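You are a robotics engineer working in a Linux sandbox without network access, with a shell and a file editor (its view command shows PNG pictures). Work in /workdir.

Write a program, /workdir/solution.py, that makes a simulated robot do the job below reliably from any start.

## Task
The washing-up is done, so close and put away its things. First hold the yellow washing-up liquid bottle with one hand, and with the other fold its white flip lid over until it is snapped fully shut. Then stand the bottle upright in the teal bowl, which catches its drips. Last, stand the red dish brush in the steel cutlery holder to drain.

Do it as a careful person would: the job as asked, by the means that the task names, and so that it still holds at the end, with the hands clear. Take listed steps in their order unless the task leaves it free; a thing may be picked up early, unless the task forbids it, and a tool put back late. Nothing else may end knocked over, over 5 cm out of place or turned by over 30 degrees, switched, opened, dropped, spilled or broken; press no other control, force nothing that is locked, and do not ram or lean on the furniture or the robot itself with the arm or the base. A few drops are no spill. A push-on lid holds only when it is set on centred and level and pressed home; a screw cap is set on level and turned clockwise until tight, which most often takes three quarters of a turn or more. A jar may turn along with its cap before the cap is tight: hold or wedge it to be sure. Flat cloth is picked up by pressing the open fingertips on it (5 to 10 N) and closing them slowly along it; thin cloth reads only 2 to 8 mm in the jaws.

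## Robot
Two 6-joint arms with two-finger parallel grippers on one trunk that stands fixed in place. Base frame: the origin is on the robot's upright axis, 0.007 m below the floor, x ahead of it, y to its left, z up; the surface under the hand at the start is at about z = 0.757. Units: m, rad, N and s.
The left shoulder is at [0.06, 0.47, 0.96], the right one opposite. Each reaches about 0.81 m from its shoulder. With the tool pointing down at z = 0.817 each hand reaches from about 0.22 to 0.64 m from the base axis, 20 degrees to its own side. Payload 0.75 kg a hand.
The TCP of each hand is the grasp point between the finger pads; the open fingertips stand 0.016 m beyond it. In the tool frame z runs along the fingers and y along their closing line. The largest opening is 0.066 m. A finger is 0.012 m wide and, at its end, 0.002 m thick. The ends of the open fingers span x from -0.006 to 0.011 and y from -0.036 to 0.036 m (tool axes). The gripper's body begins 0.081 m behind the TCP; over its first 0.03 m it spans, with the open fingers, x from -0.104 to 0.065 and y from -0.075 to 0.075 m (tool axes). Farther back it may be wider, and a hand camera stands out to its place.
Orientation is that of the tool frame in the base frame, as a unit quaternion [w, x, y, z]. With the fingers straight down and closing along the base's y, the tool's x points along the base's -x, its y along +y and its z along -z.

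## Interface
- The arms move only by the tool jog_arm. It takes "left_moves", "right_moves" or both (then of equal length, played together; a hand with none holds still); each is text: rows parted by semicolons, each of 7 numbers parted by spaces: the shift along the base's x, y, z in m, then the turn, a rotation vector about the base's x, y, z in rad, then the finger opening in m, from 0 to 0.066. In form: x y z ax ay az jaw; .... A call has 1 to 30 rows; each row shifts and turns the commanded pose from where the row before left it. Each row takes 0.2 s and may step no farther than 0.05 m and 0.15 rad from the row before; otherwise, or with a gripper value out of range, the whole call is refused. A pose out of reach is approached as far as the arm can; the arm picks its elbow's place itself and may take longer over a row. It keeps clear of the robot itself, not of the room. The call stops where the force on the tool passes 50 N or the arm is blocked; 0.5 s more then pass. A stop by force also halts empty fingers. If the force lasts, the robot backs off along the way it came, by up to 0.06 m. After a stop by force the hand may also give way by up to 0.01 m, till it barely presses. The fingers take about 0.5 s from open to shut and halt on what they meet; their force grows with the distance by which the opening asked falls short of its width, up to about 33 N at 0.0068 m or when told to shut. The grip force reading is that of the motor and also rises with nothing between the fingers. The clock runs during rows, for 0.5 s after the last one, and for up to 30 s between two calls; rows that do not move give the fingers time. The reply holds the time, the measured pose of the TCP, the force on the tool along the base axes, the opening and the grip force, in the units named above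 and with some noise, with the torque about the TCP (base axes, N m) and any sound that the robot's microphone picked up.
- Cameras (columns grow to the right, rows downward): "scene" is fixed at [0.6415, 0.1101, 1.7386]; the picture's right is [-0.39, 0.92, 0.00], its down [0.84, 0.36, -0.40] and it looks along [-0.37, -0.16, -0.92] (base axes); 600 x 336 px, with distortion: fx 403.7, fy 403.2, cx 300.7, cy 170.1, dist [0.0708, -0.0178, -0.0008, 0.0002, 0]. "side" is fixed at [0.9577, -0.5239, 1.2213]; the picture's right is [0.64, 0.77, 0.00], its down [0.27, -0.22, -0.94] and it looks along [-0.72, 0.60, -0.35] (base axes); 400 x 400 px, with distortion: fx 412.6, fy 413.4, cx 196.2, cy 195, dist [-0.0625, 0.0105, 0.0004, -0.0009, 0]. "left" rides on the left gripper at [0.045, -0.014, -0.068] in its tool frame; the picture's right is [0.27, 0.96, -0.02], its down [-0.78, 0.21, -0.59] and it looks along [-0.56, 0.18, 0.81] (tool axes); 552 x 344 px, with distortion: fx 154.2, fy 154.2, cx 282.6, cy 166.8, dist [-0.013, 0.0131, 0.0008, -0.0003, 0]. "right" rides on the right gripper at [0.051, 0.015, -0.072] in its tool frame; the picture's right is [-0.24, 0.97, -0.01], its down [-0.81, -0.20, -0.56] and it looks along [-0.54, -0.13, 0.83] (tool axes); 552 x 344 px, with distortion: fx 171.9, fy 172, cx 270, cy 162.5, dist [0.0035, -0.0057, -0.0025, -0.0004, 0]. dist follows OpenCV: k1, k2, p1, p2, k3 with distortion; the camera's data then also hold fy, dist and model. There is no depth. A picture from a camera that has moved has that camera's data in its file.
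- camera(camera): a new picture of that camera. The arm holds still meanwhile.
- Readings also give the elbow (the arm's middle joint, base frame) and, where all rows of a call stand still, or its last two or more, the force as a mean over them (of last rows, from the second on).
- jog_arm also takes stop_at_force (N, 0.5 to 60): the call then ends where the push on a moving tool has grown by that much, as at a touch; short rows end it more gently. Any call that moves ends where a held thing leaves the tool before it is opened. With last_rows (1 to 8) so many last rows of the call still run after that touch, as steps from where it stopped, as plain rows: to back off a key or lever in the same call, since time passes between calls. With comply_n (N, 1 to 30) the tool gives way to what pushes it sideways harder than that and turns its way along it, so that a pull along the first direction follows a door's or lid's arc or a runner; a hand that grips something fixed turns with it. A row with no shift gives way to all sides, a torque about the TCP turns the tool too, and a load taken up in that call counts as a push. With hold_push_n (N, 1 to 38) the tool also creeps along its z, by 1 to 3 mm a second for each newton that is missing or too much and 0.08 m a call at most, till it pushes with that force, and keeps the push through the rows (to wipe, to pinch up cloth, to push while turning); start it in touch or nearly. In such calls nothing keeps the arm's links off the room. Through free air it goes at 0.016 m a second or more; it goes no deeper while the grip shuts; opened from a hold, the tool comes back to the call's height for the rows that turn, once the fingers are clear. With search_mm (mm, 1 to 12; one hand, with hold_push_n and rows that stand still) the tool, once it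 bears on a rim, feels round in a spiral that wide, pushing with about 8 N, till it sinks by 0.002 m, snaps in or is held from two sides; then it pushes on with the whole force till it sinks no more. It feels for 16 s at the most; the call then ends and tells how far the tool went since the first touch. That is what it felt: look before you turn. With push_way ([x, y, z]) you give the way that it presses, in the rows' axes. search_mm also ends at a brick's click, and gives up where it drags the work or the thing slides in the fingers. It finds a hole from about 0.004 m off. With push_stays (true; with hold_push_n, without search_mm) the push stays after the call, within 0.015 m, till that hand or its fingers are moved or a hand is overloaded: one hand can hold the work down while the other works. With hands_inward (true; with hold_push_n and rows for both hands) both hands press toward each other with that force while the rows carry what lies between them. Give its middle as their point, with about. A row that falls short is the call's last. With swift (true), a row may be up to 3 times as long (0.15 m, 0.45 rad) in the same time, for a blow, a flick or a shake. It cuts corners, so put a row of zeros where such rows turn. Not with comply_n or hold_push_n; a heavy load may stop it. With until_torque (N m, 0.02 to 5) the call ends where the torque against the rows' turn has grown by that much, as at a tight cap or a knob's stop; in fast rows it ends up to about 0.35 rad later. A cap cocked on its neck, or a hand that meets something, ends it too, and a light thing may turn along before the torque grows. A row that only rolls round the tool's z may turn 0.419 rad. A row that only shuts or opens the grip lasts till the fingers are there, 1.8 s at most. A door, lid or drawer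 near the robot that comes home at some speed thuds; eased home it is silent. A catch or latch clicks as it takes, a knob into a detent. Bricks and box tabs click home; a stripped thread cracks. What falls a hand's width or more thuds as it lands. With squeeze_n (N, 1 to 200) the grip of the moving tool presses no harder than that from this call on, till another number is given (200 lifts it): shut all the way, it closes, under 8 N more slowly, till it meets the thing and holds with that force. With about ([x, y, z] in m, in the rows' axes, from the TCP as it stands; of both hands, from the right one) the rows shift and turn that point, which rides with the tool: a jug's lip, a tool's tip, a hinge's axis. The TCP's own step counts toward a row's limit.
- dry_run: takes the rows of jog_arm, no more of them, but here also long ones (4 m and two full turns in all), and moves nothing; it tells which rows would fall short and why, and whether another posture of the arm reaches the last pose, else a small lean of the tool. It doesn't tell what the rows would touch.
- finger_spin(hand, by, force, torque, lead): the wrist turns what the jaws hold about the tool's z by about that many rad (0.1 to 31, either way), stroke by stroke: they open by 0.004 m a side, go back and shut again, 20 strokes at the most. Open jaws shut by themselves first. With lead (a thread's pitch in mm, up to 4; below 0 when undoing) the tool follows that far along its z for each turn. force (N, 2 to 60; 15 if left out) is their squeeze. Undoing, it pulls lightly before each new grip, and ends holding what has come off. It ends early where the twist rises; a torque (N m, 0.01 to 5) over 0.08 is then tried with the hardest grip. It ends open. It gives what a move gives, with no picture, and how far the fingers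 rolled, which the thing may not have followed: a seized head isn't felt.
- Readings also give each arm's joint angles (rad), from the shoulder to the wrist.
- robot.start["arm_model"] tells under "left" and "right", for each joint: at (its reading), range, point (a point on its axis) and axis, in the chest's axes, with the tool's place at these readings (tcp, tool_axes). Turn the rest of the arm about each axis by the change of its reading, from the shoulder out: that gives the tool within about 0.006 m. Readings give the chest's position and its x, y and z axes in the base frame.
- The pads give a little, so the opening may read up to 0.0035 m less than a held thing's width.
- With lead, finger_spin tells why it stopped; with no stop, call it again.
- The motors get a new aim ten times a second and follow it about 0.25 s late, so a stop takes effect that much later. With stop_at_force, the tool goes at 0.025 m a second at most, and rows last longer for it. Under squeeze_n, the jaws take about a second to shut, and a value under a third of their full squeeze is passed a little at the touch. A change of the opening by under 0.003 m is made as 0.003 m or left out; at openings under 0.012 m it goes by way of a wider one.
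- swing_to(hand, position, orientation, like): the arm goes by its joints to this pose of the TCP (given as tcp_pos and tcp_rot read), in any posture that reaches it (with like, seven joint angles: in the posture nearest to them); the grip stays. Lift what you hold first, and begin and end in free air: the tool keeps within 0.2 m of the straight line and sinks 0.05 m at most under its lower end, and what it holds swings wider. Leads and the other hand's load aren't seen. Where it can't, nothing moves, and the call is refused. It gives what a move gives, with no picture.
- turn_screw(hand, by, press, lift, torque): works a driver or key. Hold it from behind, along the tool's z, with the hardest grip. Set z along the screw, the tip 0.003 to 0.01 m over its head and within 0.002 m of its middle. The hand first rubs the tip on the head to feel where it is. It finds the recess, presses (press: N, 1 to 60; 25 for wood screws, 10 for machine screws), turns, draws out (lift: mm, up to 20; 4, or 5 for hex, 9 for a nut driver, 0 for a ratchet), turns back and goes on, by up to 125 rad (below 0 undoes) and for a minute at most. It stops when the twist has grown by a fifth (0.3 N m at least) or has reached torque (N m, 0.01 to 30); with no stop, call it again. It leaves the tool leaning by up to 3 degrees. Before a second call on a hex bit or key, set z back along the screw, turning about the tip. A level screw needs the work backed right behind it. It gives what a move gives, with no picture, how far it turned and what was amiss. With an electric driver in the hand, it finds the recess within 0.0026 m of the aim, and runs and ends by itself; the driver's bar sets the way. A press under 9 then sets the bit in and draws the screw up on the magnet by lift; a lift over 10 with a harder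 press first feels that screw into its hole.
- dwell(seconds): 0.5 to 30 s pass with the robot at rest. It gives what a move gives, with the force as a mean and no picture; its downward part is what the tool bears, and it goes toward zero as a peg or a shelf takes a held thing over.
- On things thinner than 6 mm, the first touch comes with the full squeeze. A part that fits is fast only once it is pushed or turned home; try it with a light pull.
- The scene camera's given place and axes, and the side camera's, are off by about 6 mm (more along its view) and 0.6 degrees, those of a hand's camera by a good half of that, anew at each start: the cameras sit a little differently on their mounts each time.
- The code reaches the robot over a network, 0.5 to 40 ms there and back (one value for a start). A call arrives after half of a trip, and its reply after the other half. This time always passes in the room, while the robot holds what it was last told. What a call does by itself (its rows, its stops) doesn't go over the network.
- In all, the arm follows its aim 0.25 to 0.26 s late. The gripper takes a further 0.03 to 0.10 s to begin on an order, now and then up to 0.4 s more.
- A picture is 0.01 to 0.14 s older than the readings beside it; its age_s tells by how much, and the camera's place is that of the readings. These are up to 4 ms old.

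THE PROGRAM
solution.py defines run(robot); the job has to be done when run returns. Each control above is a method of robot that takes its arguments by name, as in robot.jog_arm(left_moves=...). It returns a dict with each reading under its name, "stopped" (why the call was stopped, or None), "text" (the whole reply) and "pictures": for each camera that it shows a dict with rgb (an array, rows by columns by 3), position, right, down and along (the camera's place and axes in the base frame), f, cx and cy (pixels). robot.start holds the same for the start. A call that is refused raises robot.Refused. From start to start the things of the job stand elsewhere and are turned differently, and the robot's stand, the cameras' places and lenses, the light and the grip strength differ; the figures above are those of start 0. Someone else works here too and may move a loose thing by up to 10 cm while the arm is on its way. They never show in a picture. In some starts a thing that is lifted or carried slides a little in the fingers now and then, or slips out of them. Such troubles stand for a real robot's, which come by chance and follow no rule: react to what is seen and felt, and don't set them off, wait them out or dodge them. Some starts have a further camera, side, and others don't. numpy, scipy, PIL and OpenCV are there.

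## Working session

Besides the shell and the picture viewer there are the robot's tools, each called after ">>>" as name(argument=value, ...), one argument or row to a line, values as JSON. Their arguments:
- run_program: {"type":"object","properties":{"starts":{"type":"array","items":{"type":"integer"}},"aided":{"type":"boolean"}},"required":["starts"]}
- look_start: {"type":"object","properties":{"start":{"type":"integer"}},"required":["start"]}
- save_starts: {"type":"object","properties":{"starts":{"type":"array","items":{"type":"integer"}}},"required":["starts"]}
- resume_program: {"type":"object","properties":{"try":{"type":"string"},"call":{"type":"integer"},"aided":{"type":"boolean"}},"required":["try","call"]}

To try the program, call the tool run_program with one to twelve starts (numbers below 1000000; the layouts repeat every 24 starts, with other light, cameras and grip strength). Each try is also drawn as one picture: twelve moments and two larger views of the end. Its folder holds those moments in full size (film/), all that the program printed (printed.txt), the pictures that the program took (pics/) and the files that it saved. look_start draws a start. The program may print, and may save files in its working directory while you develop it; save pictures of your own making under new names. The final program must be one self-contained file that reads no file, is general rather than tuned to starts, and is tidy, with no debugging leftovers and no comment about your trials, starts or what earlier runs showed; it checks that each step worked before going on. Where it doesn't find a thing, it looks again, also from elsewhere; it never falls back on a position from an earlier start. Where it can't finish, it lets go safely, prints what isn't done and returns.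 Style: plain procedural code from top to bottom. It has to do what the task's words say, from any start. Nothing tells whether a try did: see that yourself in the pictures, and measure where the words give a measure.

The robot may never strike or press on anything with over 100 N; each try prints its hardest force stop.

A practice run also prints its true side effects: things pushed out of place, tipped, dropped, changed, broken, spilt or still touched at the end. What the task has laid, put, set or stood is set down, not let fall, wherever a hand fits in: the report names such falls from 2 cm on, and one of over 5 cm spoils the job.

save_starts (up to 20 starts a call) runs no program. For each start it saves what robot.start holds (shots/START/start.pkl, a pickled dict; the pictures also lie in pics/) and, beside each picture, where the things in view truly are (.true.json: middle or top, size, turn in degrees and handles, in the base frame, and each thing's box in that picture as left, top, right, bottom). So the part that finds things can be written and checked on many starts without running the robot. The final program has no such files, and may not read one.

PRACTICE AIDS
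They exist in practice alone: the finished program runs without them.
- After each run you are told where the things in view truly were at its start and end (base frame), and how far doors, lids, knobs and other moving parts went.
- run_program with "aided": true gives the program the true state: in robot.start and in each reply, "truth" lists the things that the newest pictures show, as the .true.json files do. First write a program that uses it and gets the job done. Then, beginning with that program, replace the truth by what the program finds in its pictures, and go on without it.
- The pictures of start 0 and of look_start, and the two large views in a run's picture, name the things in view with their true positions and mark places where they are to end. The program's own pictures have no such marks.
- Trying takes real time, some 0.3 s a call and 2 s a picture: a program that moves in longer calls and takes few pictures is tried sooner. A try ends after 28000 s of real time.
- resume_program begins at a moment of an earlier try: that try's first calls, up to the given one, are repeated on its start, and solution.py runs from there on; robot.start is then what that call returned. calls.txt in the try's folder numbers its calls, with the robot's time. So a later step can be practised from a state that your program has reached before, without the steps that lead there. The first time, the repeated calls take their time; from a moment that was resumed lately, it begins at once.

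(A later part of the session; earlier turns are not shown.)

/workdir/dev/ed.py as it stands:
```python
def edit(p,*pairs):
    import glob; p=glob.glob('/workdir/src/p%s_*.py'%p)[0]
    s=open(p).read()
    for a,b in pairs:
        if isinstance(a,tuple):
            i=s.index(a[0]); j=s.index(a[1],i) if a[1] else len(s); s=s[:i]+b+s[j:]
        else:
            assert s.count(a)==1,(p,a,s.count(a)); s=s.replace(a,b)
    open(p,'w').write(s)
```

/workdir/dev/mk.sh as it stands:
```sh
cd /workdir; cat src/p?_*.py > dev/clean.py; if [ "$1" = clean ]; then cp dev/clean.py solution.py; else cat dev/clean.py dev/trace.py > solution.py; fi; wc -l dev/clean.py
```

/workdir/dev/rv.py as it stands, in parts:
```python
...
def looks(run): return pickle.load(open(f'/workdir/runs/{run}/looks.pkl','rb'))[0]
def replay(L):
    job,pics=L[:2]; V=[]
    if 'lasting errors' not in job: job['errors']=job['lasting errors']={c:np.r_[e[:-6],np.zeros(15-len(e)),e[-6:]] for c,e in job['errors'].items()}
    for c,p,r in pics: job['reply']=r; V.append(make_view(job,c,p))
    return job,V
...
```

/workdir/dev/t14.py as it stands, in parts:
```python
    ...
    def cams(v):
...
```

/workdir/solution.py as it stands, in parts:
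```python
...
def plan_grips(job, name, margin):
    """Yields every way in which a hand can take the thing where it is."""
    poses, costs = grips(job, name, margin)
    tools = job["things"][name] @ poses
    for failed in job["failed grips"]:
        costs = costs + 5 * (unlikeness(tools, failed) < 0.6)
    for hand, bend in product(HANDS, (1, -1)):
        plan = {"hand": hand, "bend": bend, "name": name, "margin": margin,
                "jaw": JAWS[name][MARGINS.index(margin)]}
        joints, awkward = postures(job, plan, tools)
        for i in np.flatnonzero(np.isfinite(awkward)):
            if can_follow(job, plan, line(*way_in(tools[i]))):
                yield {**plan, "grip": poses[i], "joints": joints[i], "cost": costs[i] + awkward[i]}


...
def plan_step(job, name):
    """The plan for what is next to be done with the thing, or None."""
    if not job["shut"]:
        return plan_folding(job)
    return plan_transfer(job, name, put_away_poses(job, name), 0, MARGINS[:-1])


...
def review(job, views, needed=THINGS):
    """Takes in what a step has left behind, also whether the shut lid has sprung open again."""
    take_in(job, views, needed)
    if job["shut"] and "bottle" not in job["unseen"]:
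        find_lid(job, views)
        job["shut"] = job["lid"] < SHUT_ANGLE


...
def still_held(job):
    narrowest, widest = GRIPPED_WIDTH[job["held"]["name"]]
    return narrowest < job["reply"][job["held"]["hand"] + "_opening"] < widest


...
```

```bash
cd /workdir/dev; python - <<'E'
from ed import edit
edit(6,('''    held = job["held"]
    for last_resort in (False, False, True):
''','''    held = job["held"]
    if held and still_held(job):  # it didn't slip, so another posture may do better
        job["failed grips"].append(held["taken from"] @ held["grip"])
    for last_resort in (False, False, True):
'''))
E
sh mk.sh clean; cat > t49.py <<'E'
from rv import *
L=looks('031_start96006'); job,V=replay(L[8]); review(job,V)
for k in range(3):
    p=plan_step(job,'bottle'); print(p['hand'],p['joints'],round(p['cost'],1)); job['failed grips'].append(job['things']['bottle']@p['grip'])
E
python t49.py; cd ..; python -m pyflakes solution.py 2>&1 | head; awk 'length>100' solution.py | wc -l; grep -n -i -E "trace|pickle|open\(|truth|start [0-9]" solution.py; diff solution_027_clean.bak solution.py | grep -c '^[<>]'; sed -n '/^def stand_in_home/,/^def put_away(/p' solution.py
```

```text
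1394 dev/clean.py
left [-1.27  0.92  1.22 -1.06 -0.68  0.82] 0.8
right [ 1.24  0.51  1.94  1.72 -1.29 -0.77] 1.6
right [ 1.13  0.33  2.32  1.04 -0.96 -0.49] 2.5
python3.13: No module named pyflakes
0
49
def stand_in_home(job, name, goal):
    """Carries the held thing over its home, aims by sight and sets it down in there."""
    home, free_hand = HOME[name], OTHER[job["held"]["hand"]]
    for tolerance in np.radians([4, 6, 8, 10]):
        aimed_at = job["things"][home]
        goal = carry(job, put_away_poses(job, name), goal)
        watch(job, free_hand, origin(aimed_at) + HEIGHT[home] * Z)
        look(job, name, home)
        if distance_between(aimed_at, job["things"][home]) < 0.02:
            lower(job, carry(job, put_away_poses(job, name), goal))
            look(job, name, home)
            steady = name == "brush" or is_upright(job["things"][name], tolerance)
            if steady and is_put_away(job, name):
                release(job)
        if name == "bottle" and not job["held"]:
            review(job, take_views(job, *CAMERAS), [name])
        stand_back(job, free_hand)
        if not job["held"]:
            return
    raise RuntimeError(f"the {name} does not go into the {home}")


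def put_away(job, name):
```

```bash
cd /workdir; cmp solution.py <(cat src/p?_*.py) && echo "clean build"; python -c "import ast;ast.parse(open('solution.py').read())" && wc -l solution.py; ls runs | tail -3
```

```text
clean build
1394 solution.py
031_start96022
032_start96006
033_start96006
```

>>> run_program(
  starts=[120001,120002,120008,120010,120012,120013,120015,120016,120018,120019,120021,120023],
)

```text
start 120001: the program ran to its end; ended at 355 s after 253 calls; force stops 0; side effects: none; picture: runs/034_start120001/film.png
truly, at the start (base frame, m): washing-up liquid bottle middle [0.44, 0.005, 0.84], turned 132.0 degrees; flip lid middle [0.418, 0.03, 0.938], turned to 150.0 degrees (shut 0.0, open 150.0); bowl top [0.414, 0.249, 0.757], turned -64.0 degrees; dish brush middle [0.25, 0.018, 0.769], turned 87.0 degrees; spoon holder top [0.396, -0.11, 0.754], turned 7.0 degrees; steel spoon holder middle [0.396, -0.11, 0.807], turned 7.0 degrees; teal bowl middle [0.414, 0.249, 0.787], turned -64.0 degrees; flask cup middle [0.599, 0.322, 0.982], turned 161.0 degrees; steel wok turner middle [0.479, -0.373, 0.851], turned -166.0 degrees; vacuum flask middle [0.599, 0.322, 0.876], turned 161.0 degrees; big wash pot middle [0.386, -0.397, 0.813], turned -112.0 degrees
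truly, at the end (base frame, m): washing-up liquid bottle middle [0.416, 0.248, 0.847]; flip lid middle [0.417, 0.248, 0.942], turned to 0.0 degrees (shut 0.0, open 150.0); bowl top [0.414, 0.249, 0.757], turned -64.0 degrees; dish brush middle [0.383, -0.075, 0.873], turned -72.0 degrees; spoon holder top [0.398, -0.109, 0.754], turned 7.0 degrees; big wash pot middle [0.386, -0.397, 0.813], turned -112.0 degrees; teal bowl middle [0.414, 0.249, 0.787], turned -64.0 degrees; steel wok turner middle [0.479, -0.373, 0.851], turned -166.0 degrees; steel spoon holder middle [0.398, -0.109, 0.807], turned 7.0 degrees; flask cup middle [0.599, 0.322, 0.982], turned 161.0 degrees; vacuum flask middle [0.599, 0.322, 0.876], turned 161.0 degrees
truly, parts that move: flip lid turns from 0 (shut) to 150 (open) degrees: 150 at the start, 0 to 150 on the way, 0 at the end; blue tap lever turns from 0 (shut) to 90 (open) degrees: 0 at the start, 0 to 0 on the way, 0 at the end
Trouble: the arm stopped: stopped in row 7 (right hand): the held thing left the tool; the commanded pose is now the measured one
Done: shut the lid; stand the bottle in the bowl; stand the brush in the holder

start 120002: the program ran to its end; ended at 223 s after 168 calls; force stops 0; side effects: none; picture: runs/034_start120002/film.png
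truly, at the start (base frame, m): washing-up liquid bottle middle [0.423, -0.001, 0.849], turned -159.0 degrees; flip lid middle [0.391, -0.013, 0.947], turned to 150.0 degrees (shut 0.0, open 150.0); bowl top [0.413, 0.154, 0.766], turned -8.0 degrees; dish brush middle [0.245, -0.019, 0.778], turned -90.0 degrees; spoon holder top [0.418, -0.176, 0.763], turned -32.0 degrees; steel spoon holder middle [0.418, -0.176, 0.816], turned -32.0 degrees; teal bowl middle [0.413, 0.154, 0.796], turned -8.0 degrees
truly, at the end (base frame, m): washing-up liquid bottle middle [0.41, 0.156, 0.856]; flip lid middle [0.411, 0.157, 0.951], turned to 0.0 degrees (shut 0.0, open 150.0); bowl top [0.413, 0.154, 0.766], turned -8.0 degrees; dish brush middle [0.396, -0.153, 0.87], turned -49.0 degrees; spoon holder top [0.418, -0.177, 0.763], turned -32.0 degrees; steel spoon holder middle [0.418, -0.177, 0.816], turned -32.0 degrees; steel wok turner middle [0.466, -0.471, 0.859], turned -152.0 degrees; teal bowl middle [0.413, 0.154, 0.796], turned -8.0 degrees; big wash pot middle [0.381, -0.517, 0.822], turned -98.0 degrees
truly, parts that move: flip lid turns from 0 (shut) to 150 (open) degrees: 150 at the start, 0 to 150 on the way, 0 at the end; blue tap lever turns from 0 (shut) to 90 (open) degrees: 0 at the start, 0 to 0 on the way, 0 at the end
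Done: shut the lid; stand the bottle in the bowl; stand the brush in the holder

start 120008: the program ran to its end; ended at 226 s after 169 calls; force stops 0; side effects: none; picture: runs/034_start120008/film.png
truly, at the start (base frame, m): washing-up liquid bottle middle [0.414, 0.101, 0.845], turned -62.0 degrees; flip lid middle [0.43, 0.073, 0.946], turned to 140.5 degrees (shut 0.0, open 150.0); bowl top [0.337, 0.316, 0.762], turned -79.0 degrees; dish brush middle [0.247, 0.044, 0.774], turned -94.0 degrees; spoon holder top [0.464, 0.003, 0.759], turned 4.0 degrees; teal bowl middle [0.337, 0.316, 0.792], turned -79.0 degrees; steel spoon holder middle [0.464, 0.003, 0.812], turned 4.0 degrees; tumbler middle [0.377, 0.584, 0.801], turned 31.0 degrees
truly, at the end (base frame, m): washing-up liquid bottle middle [0.341, 0.318, 0.852]; flip lid middle [0.341, 0.319, 0.947], turned to 0.0 degrees (shut 0.0, open 150.0); bowl top [0.337, 0.316, 0.762], turned -79.0 degrees; dish brush middle [0.476, 0.041, 0.879], turned -110.0 degrees; spoon holder top [0.464, 0.003, 0.759], turned 4.0 degrees; teal bowl middle [0.337, 0.316, 0.792], turned -79.0 degrees; big wash pot middle [0.407, -0.483, 0.818], turned -124.0 degrees; steel wok turner middle [0.504, -0.479, 0.855], turned -179.0 degrees; tumbler middle [0.377, 0.584, 0.801], turned 31.0 degrees
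truly, parts that move: flip lid turns from 0 (shut) to 150 (open) degrees: 140.5 at the start, -0 to 140.5 on the way, 0 at the end; blue tap lever turns from 0 (shut) to 90 (open) degrees: 0 at the start, 0 to 0 on the way, 0 at the end
Done: shut the lid; stand the bottle in the bowl; stand the brush in the holder

start 120010: the program ran to its end; ended at 281 s after 194 calls; force stops 0; side effects: none; picture: runs/034_start120010/film.png
truly, at the start (base frame, m): washing-up liquid bottle middle [0.453, -0.105, 0.842], turned 75.0 degrees; flip lid middle [0.461, -0.072, 0.941], turned to 150.0 degrees (shut 0.0, open 150.0); bowl top [0.474, 0.14, 0.759], turned -86.0 degrees; dish brush middle [0.231, -0.103, 0.772], turned -83.0 degrees; spoon holder top [0.429, -0.212, 0.756], turned 22.0 degrees; steel spoon holder middle [0.429, -0.212, 0.81], turned 22.0 degrees; teal bowl middle [0.474, 0.14, 0.79], turned -86.0 degrees
truly, at the end (base frame, m): washing-up liquid bottle middle [0.475, 0.141, 0.85]; flip lid middle [0.476, 0.14, 0.945], turned to 0.0 degrees (shut 0.0, open 150.0); bowl top [0.474, 0.14, 0.759], turned -86.0 degrees; dish brush middle [0.411, -0.184, 0.864], turned -66.0 degrees; spoon holder top [0.429, -0.212, 0.756], turned 22.0 degrees; steel spoon holder middle [0.429, -0.212, 0.81], turned 22.0 degrees; steel wok turner middle [0.506, -0.508, 0.853], turned -158.0 degrees; big wash pot middle [0.417, -0.545, 0.816], turned -104.0 degrees; blue tap lever middle [0.336, -0.688, 1.205], turned to 0.0 degrees (shut 0.0, open 90.0); teal bowl middle [0.474, 0.14, 0.79], turned -86.0 degrees; tumbler middle [0.588, -0.378, 0.798], turned 136.0 degrees
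truly, parts that move: flip lid turns from 0 (shut) to 150 (open) degrees: 150 at the start, 0 to 150 on the way, 0 at the end; blue tap lever turns from 0 (shut) to 90 (open) degrees: 0 at the start, 0 to 0 on the way, 0 at the end
Done: shut the lid; stand the bottle in the bowl; stand the brush in the holder

start 120012: the program ran to its end; ended at 234 s after 176 calls; force stops 0; side effects: none; picture: runs/034_start120012/film.png
truly, at the start (base frame, m): washing-up liquid bottle middle [0.49, 0.015, 0.837], turned -156.0 degrees; flip lid middle [0.46, 0.002, 0.938], turned to 140.6 degrees (shut 0.0, open 150.0); bowl top [0.673, 0.133, 0.754], turned -159.0 degrees; dish brush middle [0.37, -0.12, 0.767], turned -93.0 degrees; spoon holder top [0.548, -0.178, 0.751], turned 44.0 degrees; steel spoon holder middle [0.548, -0.178, 0.805], turned 44.0 degrees
truly, at the end (base frame, m): washing-up liquid bottle middle [0.668, 0.133, 0.844]; flip lid middle [0.668, 0.133, 0.939], turned to 0.0 degrees (shut 0.0, open 150.0); dish brush middle [0.516, -0.183, 0.86], turned 0.0 degrees; spoon holder top [0.548, -0.177, 0.751], turned 44.0 degrees; big wash pot middle [0.527, -0.481, 0.81], turned -149.0 degrees; steel spoon holder middle [0.548, -0.177, 0.805], turned 44.0 degrees; steel wok turner middle [0.617, -0.518, 0.848], turned 157.0 degrees
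truly, parts that move: flip lid turns from 0 (shut) to 150 (open) degrees: 140.6 at the start, -0 to 140.6 on the way, 0 at the end; blue tap lever turns from 0 (shut) to 90 (open) degrees: 0 at the start, 0 to 0 on the way, 0 at the end
Done: shut the lid; stand the bottle in the bowl; stand the brush in the holder

start 120013: the program ran to its end; ended at 280 s after 199 calls; force stops 0; side effects: none; picture: runs/034_start120013/film.png
truly, at the start (base frame, m): washing-up liquid bottle middle [0.394, 0.148, 0.841], turned 168.0 degrees; flip lid middle [0.361, 0.154, 0.94], turned to 150.0 degrees (shut 0.0, open 150.0); bowl top [0.346, 0.301, 0.758], turned 117.0 degrees; dish brush middle [0.266, -0.073, 0.771], turned 99.0 degrees; spoon holder top [0.431, -0.094, 0.755], turned -164.0 degrees; blue tap lever middle [0.363, -0.611, 1.203], turned to 0.0 degrees (shut 0.0, open 90.0); flask cup middle [0.441, 0.545, 0.983], turned 56.0 degrees; white soap tub middle [0.474, -0.786, 1.077], turned 24.0 degrees; teal bowl middle [0.346, 0.301, 0.789], turned 117.0 degrees; steel wok turner middle [0.522, -0.359, 0.852], turned -123.0 degrees; big wash pot middle [0.471, -0.441, 0.814], turned -68.0 degrees; vacuum flask middle [0.441, 0.545, 0.878], turned 56.0 degrees
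truly, at the end (base frame, m): washing-up liquid bottle middle [0.347, 0.301, 0.848]; flip lid middle [0.347, 0.301, 0.944], turned to 0.0 degrees (shut 0.0, open 150.0); bowl top [0.346, 0.301, 0.758], turned 117.0 degrees; dish brush middle [0.419, -0.124, 0.864], turned 75.0 degrees; spoon holder top [0.431, -0.093, 0.755], turned -164.0 degrees; teal bowl middle [0.346, 0.301, 0.789], turned 117.0 degrees; blue tap lever middle [0.363, -0.611, 1.203], turned to 0.0 degrees (shut 0.0, open 90.0); flask cup middle [0.441, 0.545, 0.983], turned 56.0 degrees; steel wok turner middle [0.522, -0.359, 0.852], turned -123.0 degrees; big wash pot middle [0.471, -0.441, 0.814], turned -68.0 degrees; steel spoon holder middle [0.431, -0.093, 0.809], turned -164.0 degrees; vacuum flask middle [0.441, 0.545, 0.878], turned 56.0 degrees
truly, parts that move: flip lid turns from 0 (shut) to 150 (open) degrees: 150 at the start, 0 to 150 on the way, 0 at the end; blue tap lever turns from 0 (shut) to 90 (open) degrees: 0 at the start, 0 to 0 on the way, 0 at the end
Done: shut the lid; stand the bottle in the bowl; stand the brush in the holder

start 120015: the program ran to its end; ended at 311 s after 241 calls; force stops 0; side effects: none; picture: runs/034_start120015/film.png
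truly, at the start (base frame, m): washing-up liquid bottle middle [0.483, 0.035, 0.845], turned 133.0 degrees; flip lid middle [0.459, 0.06, 0.943], turned to 150.0 degrees (shut 0.0, open 150.0); bowl top [0.364, 0.153, 0.762], turned -21.0 degrees; dish brush middle [0.306, -0.04, 0.774], turned 52.0 degrees; spoon holder top [0.38, -0.239, 0.759], turned 127.0 degrees; steel spoon holder middle [0.38, -0.239, 0.812], turned 127.0 degrees; teal bowl middle [0.364, 0.153, 0.792], turned -21.0 degrees; soap dispenser pump middle [0.59, -0.385, 0.913], slid to -0.0 (shut 0.0, open 0.013); soap dispenser middle [0.582, -0.379, 0.823], turned 144.0 degrees
truly, at the end (base frame, m): washing-up liquid bottle middle [0.356, 0.155, 0.852]; flip lid middle [0.357, 0.155, 0.947], turned to 0.0 degrees (shut 0.0, open 150.0); bowl top [0.364, 0.153, 0.762], turned -21.0 degrees; dish brush middle [0.407, -0.209, 0.879], turned -140.0 degrees; spoon holder top [0.38, -0.239, 0.759], turned 127.0 degrees; steel spoon holder middle [0.38, -0.239, 0.812], turned 127.0 degrees; teal bowl middle [0.364, 0.153, 0.792], turned -21.0 degrees; soap dispenser pump middle [0.59, -0.385, 0.913], slid to -0.0 (shut 0.0, open 0.013); big wash pot middle [0.458, -0.579, 0.818], turned -111.0 degrees; soap dispenser middle [0.582, -0.379, 0.823], turned 144.0 degrees; steel wok turner middle [0.551, -0.554, 0.856], turned -166.0 degrees
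truly, parts that move: flip lid turns from 0 (shut) to 150 (open) degrees: 150 at the start, -0 to 150 on the way, 0 at the end; soap dispenser pump slides from 0 (shut) to 13 (open) mm: -0 at the start, -0 to -0 on the way, -0 at the end; blue tap lever turns from 0 (shut) to 90 (open) degrees: 0 at the start, 0 to 0 on the way, 0 at the end
Trouble: the arm stopped: stopped in row 7 (right hand): the held thing left the tool; the commanded pose is now the measured one
Done: shut the lid; stand the bottle in the bowl; stand the brush in the holder

start 120016: the program ran to its end; ended at 224 s after 168 calls; force stops 0; side effects: none; picture: runs/034_start120016/film.png
truly, at the start (base frame, m): washing-up liquid bottle middle [0.429, -0.046, 0.848], turned -129.0 degrees; flip lid middle [0.408, -0.072, 0.948], turned to 147.0 degrees (shut 0.0, open 150.0); bowl top [0.441, 0.29, 0.765], turned 12.0 degrees; dish brush middle [0.334, -0.199, 0.778], turned 89.0 degrees; spoon holder top [0.441, -0.191, 0.762], turned 131.0 degrees; steel spoon holder middle [0.441, -0.191, 0.816], turned 131.0 degrees; teal bowl middle [0.441, 0.29, 0.796], turned 12.0 degrees
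truly, at the end (base frame, m): washing-up liquid bottle middle [0.438, 0.289, 0.856]; flip lid middle [0.438, 0.289, 0.951], turned to 0.0 degrees (shut 0.0, open 150.0); bowl top [0.441, 0.29, 0.765], turned 12.0 degrees; dish brush middle [0.448, -0.159, 0.87], turned -107.0 degrees; steel spoon holder middle [0.441, -0.191, 0.816], turned 131.0 degrees; teal bowl middle [0.441, 0.29, 0.796], turned 12.0 degrees; big wash pot middle [0.434, -0.602, 0.822], turned -124.0 degrees
truly, parts that move: flip lid turns from 0 (shut) to 150 (open) degrees: 147 at the start, 0 to 147 on the way, 0 at the end
Done: shut the lid; stand the bottle in the bowl; stand the brush in the holder

start 120018: the program ran to its end; ended at 293 s after 228 calls; force stops 0; side effects: none; picture: runs/034_start120018/film.png
truly, at the start (base frame, m): washing-up liquid bottle middle [0.472, -0.142, 0.85], turned -132.0 degrees; flip lid middle [0.451, -0.166, 0.952], turned to 138.5 degrees (shut 0.0, open 150.0); bowl top [0.579, 0.004, 0.767], turned -68.0 degrees; dish brush middle [0.315, -0.334, 0.779], turned 85.0 degrees; spoon holder top [0.475, -0.405, 0.764], turned -29.0 degrees; steel spoon holder middle [0.475, -0.405, 0.817], turned -29.0 degrees; flask cup middle [0.638, -0.532, 0.992], turned -1.0 degrees; teal bowl middle [0.579, 0.004, 0.797], turned -68.0 degrees
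truly, at the end (base frame, m): washing-up liquid bottle middle [0.576, 0.006, 0.857]; flip lid middle [0.576, 0.007, 0.952], turned to 0.0 degrees (shut 0.0, open 150.0); dish brush middle [0.491, -0.37, 0.885], turned -125.0 degrees; spoon holder top [0.474, -0.406, 0.764], turned -29.0 degrees; steel spoon holder middle [0.474, -0.406, 0.817], turned -29.0 degrees; flask cup middle [0.638, -0.532, 0.992], turned -1.0 degrees; big wash pot middle [0.392, -0.683, 0.823], turned -150.0 degrees; steel wok turner middle [0.48, -0.722, 0.861], turned 155.0 degrees; vacuum flask middle [0.638, -0.532, 0.886], turned -1.0 degrees
truly, parts that move: flip lid turns from 0 (shut) to 150 (open) degrees: 138.5 at the start, 0 to 138.5 on the way, 0 at the end; soap dispenser pump slides from 0 (shut) to 13 (open) mm: -0 at the start, -0 to -0 on the way, -0 at the end
Trouble: the arm stopped: stopped in row 7 (right hand): the held thing left the tool; the commanded pose is now the measured one
Done: shut the lid; stand the bottle in the bowl; stand the brush in the holder

start 120019: the program ran to its end; ended at 353 s after 228 calls; force stops 0; side effects: none; picture: runs/034_start120019/film.png
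truly, at the start (base frame, m): washing-up liquid bottle middle [0.505, 0.019, 0.839], turned 6.0 degrees; flip lid middle [0.539, 0.022, 0.938], turned to 150.0 degrees (shut 0.0, open 150.0); bowl top [0.348, 0.178, 0.756], turned -129.0 degrees; dish brush middle [0.314, -0.181, 0.769], turned 101.0 degrees; spoon holder top [0.462, -0.178, 0.753], turned -171.0 degrees; teal bowl middle [0.348, 0.178, 0.787], turned -129.0 degrees; steel spoon holder middle [0.462, -0.178, 0.807], turned -171.0 degrees
truly, at the end (base frame, m): washing-up liquid bottle middle [0.347, 0.177, 0.846]; flip lid middle [0.347, 0.177, 0.942], turned to 0.0 degrees (shut 0.0, open 150.0); bowl top [0.348, 0.178, 0.756], turned -129.0 degrees; dish brush middle [0.47, -0.139, 0.873], turned -107.0 degrees; spoon holder top [0.462, -0.178, 0.753], turned -171.0 degrees; teal bowl middle [0.348, 0.178, 0.787], turned -129.0 degrees; steel spoon holder middle [0.462, -0.178, 0.807], turned -171.0 degrees; big wash pot middle [0.48, -0.509, 0.812], turned -96.0 degrees; steel wok turner middle [0.564, -0.461, 0.85], turned -151.0 degrees
truly, parts that move: flip lid turns from 0 (shut) to 150 (open) degrees: 150 at the start, 0 to 150 on the way, 0 at the end
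Done: shut the lid; stand the bottle in the bowl; stand the brush in the holder

start 120021: the program ran to its end; ended at 282 s after 196 calls; force stops 0; side effects: none; picture: runs/034_start120021/film.png
truly, at the start (base frame, m): washing-up liquid bottle middle [0.449, -0.025, 0.832], turned -11.0 degrees; flip lid middle [0.482, -0.031, 0.93], turned to 150.0 degrees (shut 0.0, open 150.0); bowl top [0.262, 0.167, 0.749], turned -83.0 degrees; dish brush middle [0.276, -0.165, 0.762], turned -76.0 degrees; spoon holder top [0.442, -0.256, 0.746], turned 84.0 degrees; teal bowl middle [0.262, 0.167, 0.779], turned -83.0 degrees; steel spoon holder middle [0.442, -0.256, 0.799], turned 84.0 degrees
truly, at the end (base frame, m): washing-up liquid bottle middle [0.262, 0.164, 0.839]; flip lid middle [0.262, 0.165, 0.934], turned to 0.0 degrees (shut 0.0, open 150.0); bowl top [0.262, 0.167, 0.749], turned -83.0 degrees; dish brush middle [0.466, -0.225, 0.866], turned -134.0 degrees; spoon holder top [0.442, -0.256, 0.746], turned 84.0 degrees; teal bowl middle [0.262, 0.167, 0.779], turned -83.0 degrees; steel spoon holder middle [0.442, -0.256, 0.799], turned 84.0 degrees; steel wok turner middle [0.49, -0.465, 0.843], turned -134.0 degrees; big wash pot middle [0.423, -0.535, 0.805], turned -80.0 degrees
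truly, parts that move: flip lid turns from 0 (shut) to 150 (open) degrees: 150 at the start, 0 to 150 on the way, 0 at the end; blue tap lever turns from 0 (shut) to 90 (open) degrees: 0 at the start, 0 to 0 on the way, 0 at the end
Done: shut the lid; stand the bottle in the bowl; stand the brush in the holder

start 120023: the program ran to its end; ended at 354 s after 248 calls; force stops 0; side effects: none; picture: runs/034_start120023/film.png
truly, at the start (base frame, m): washing-up liquid bottle middle [0.385, -0.212, 0.849], turned 37.0 degrees; flip lid middle [0.411, -0.192, 0.949], turned to 143.9 degrees (shut 0.0, open 150.0); bowl top [0.453, 0.13, 0.766], turned -82.0 degrees; dish brush middle [0.272, -0.176, 0.779], turned 84.0 degrees; spoon holder top [0.518, -0.241, 0.763], turned -83.0 degrees; blue tap lever middle [0.338, -0.66, 1.211], turned to 0.0 degrees (shut 0.0, open 90.0); steel spoon holder middle [0.518, -0.241, 0.816], turned -83.0 degrees; big wash pot middle [0.405, -0.541, 0.822], turned -142.0 degrees
truly, at the end (base frame, m): washing-up liquid bottle middle [0.455, 0.127, 0.856]; flip lid middle [0.456, 0.127, 0.951], turned to 0.0 degrees (shut 0.0, open 150.0); dish brush middle [0.496, -0.217, 0.871], turned -51.0 degrees; spoon holder top [0.518, -0.241, 0.763], turned -83.0 degrees; blue tap lever middle [0.338, -0.66, 1.211], turned to 0.0 degrees (shut 0.0, open 90.0); big wash pot middle [0.405, -0.541, 0.822], turned -142.0 degrees; steel wok turner middle [0.497, -0.567, 0.86], turned 163.0 degrees; steel spoon holder middle [0.518, -0.241, 0.816], turned -83.0 degrees; teal bowl middle [0.453, 0.13, 0.796], turned -82.0 degrees
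truly, parts that move: flip lid turns from 0 (shut) to 150 (open) degrees: 143.9 at the start, 0 to 143.9 on the way, 0 at the end; blue tap lever turns from 0 (shut) to 90 (open) degrees: 0 at the start, 0 to 0 on the way, 0 at the end; soap dispenser pump slides from 0 (shut) to 13 (open) mm: -0 at the start, -0 to -0 on the way, -0 at the end
Trouble: the arm stopped: stopped in row 6 (right hand): the held thing left the tool; the commanded pose is now the measured one
Done: shut the lid; stand the bottle in the bowl; stand the brush in the holder
```

```bash
cd /workdir; python - <<'E'
import cv2,glob,os,numpy as np
rows=[]
for s in (120001,120015,120018,120023):
    fs=sorted(glob.glob(f'runs/034_start{s}/pics/*.png')); cams=[os.path.basename(f).split('_')[1][:-4] for f in fs]
    surveys=[i for i in range(len(fs)-5) if cams[i:i+6]==['scene','left','right','left','left','left']]
    scenes=[i for i,c in enumerate(cams) if c=='scene']; print(s,len(fs),surveys)
    after=surveys[-1]; before=max(i for i in scenes if i<after) if after>scenes[0] else after
    ims=[]
    for tag,f in (('before slip',fs[before]),('after slip',fs[after]),('end',sorted(glob.glob(f'runs/034_start{s}/film/*.png'))[-1])):
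        im=cv2.resize(cv2.imread(f),(480,270)); cv2.putText(im,f'{s} {tag}',(4,16),0,0.55,(0,255,255),2); ims.append(im)
    rows.append(np.hstack(ims))
cv2.imwrite('pics/slips034.png',np.vstack(rows))
E
cmp solution.py runs/034_start120001/solution.py && echo "solution.py is the file that ran"
```

```text
120001 89 [4, 63]
120015 89 [4, 63]
120018 80 [4, 36]
120023 89 [4, 63]
solution.py is the file that ran
```

View /workdir/pics/slips034.png

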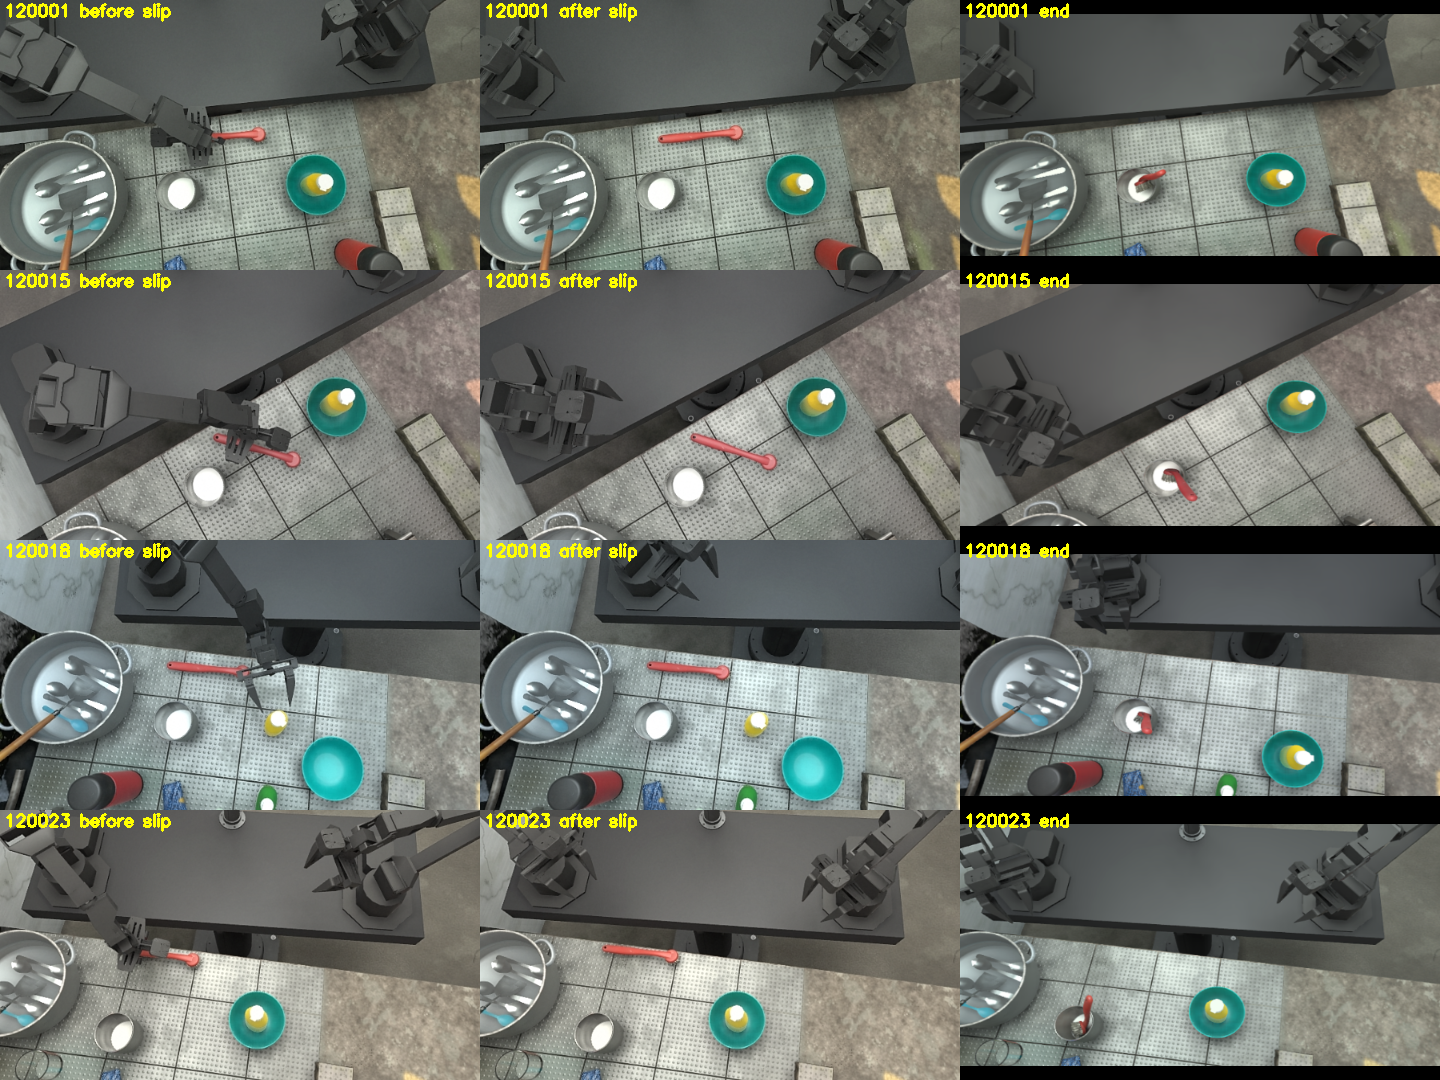

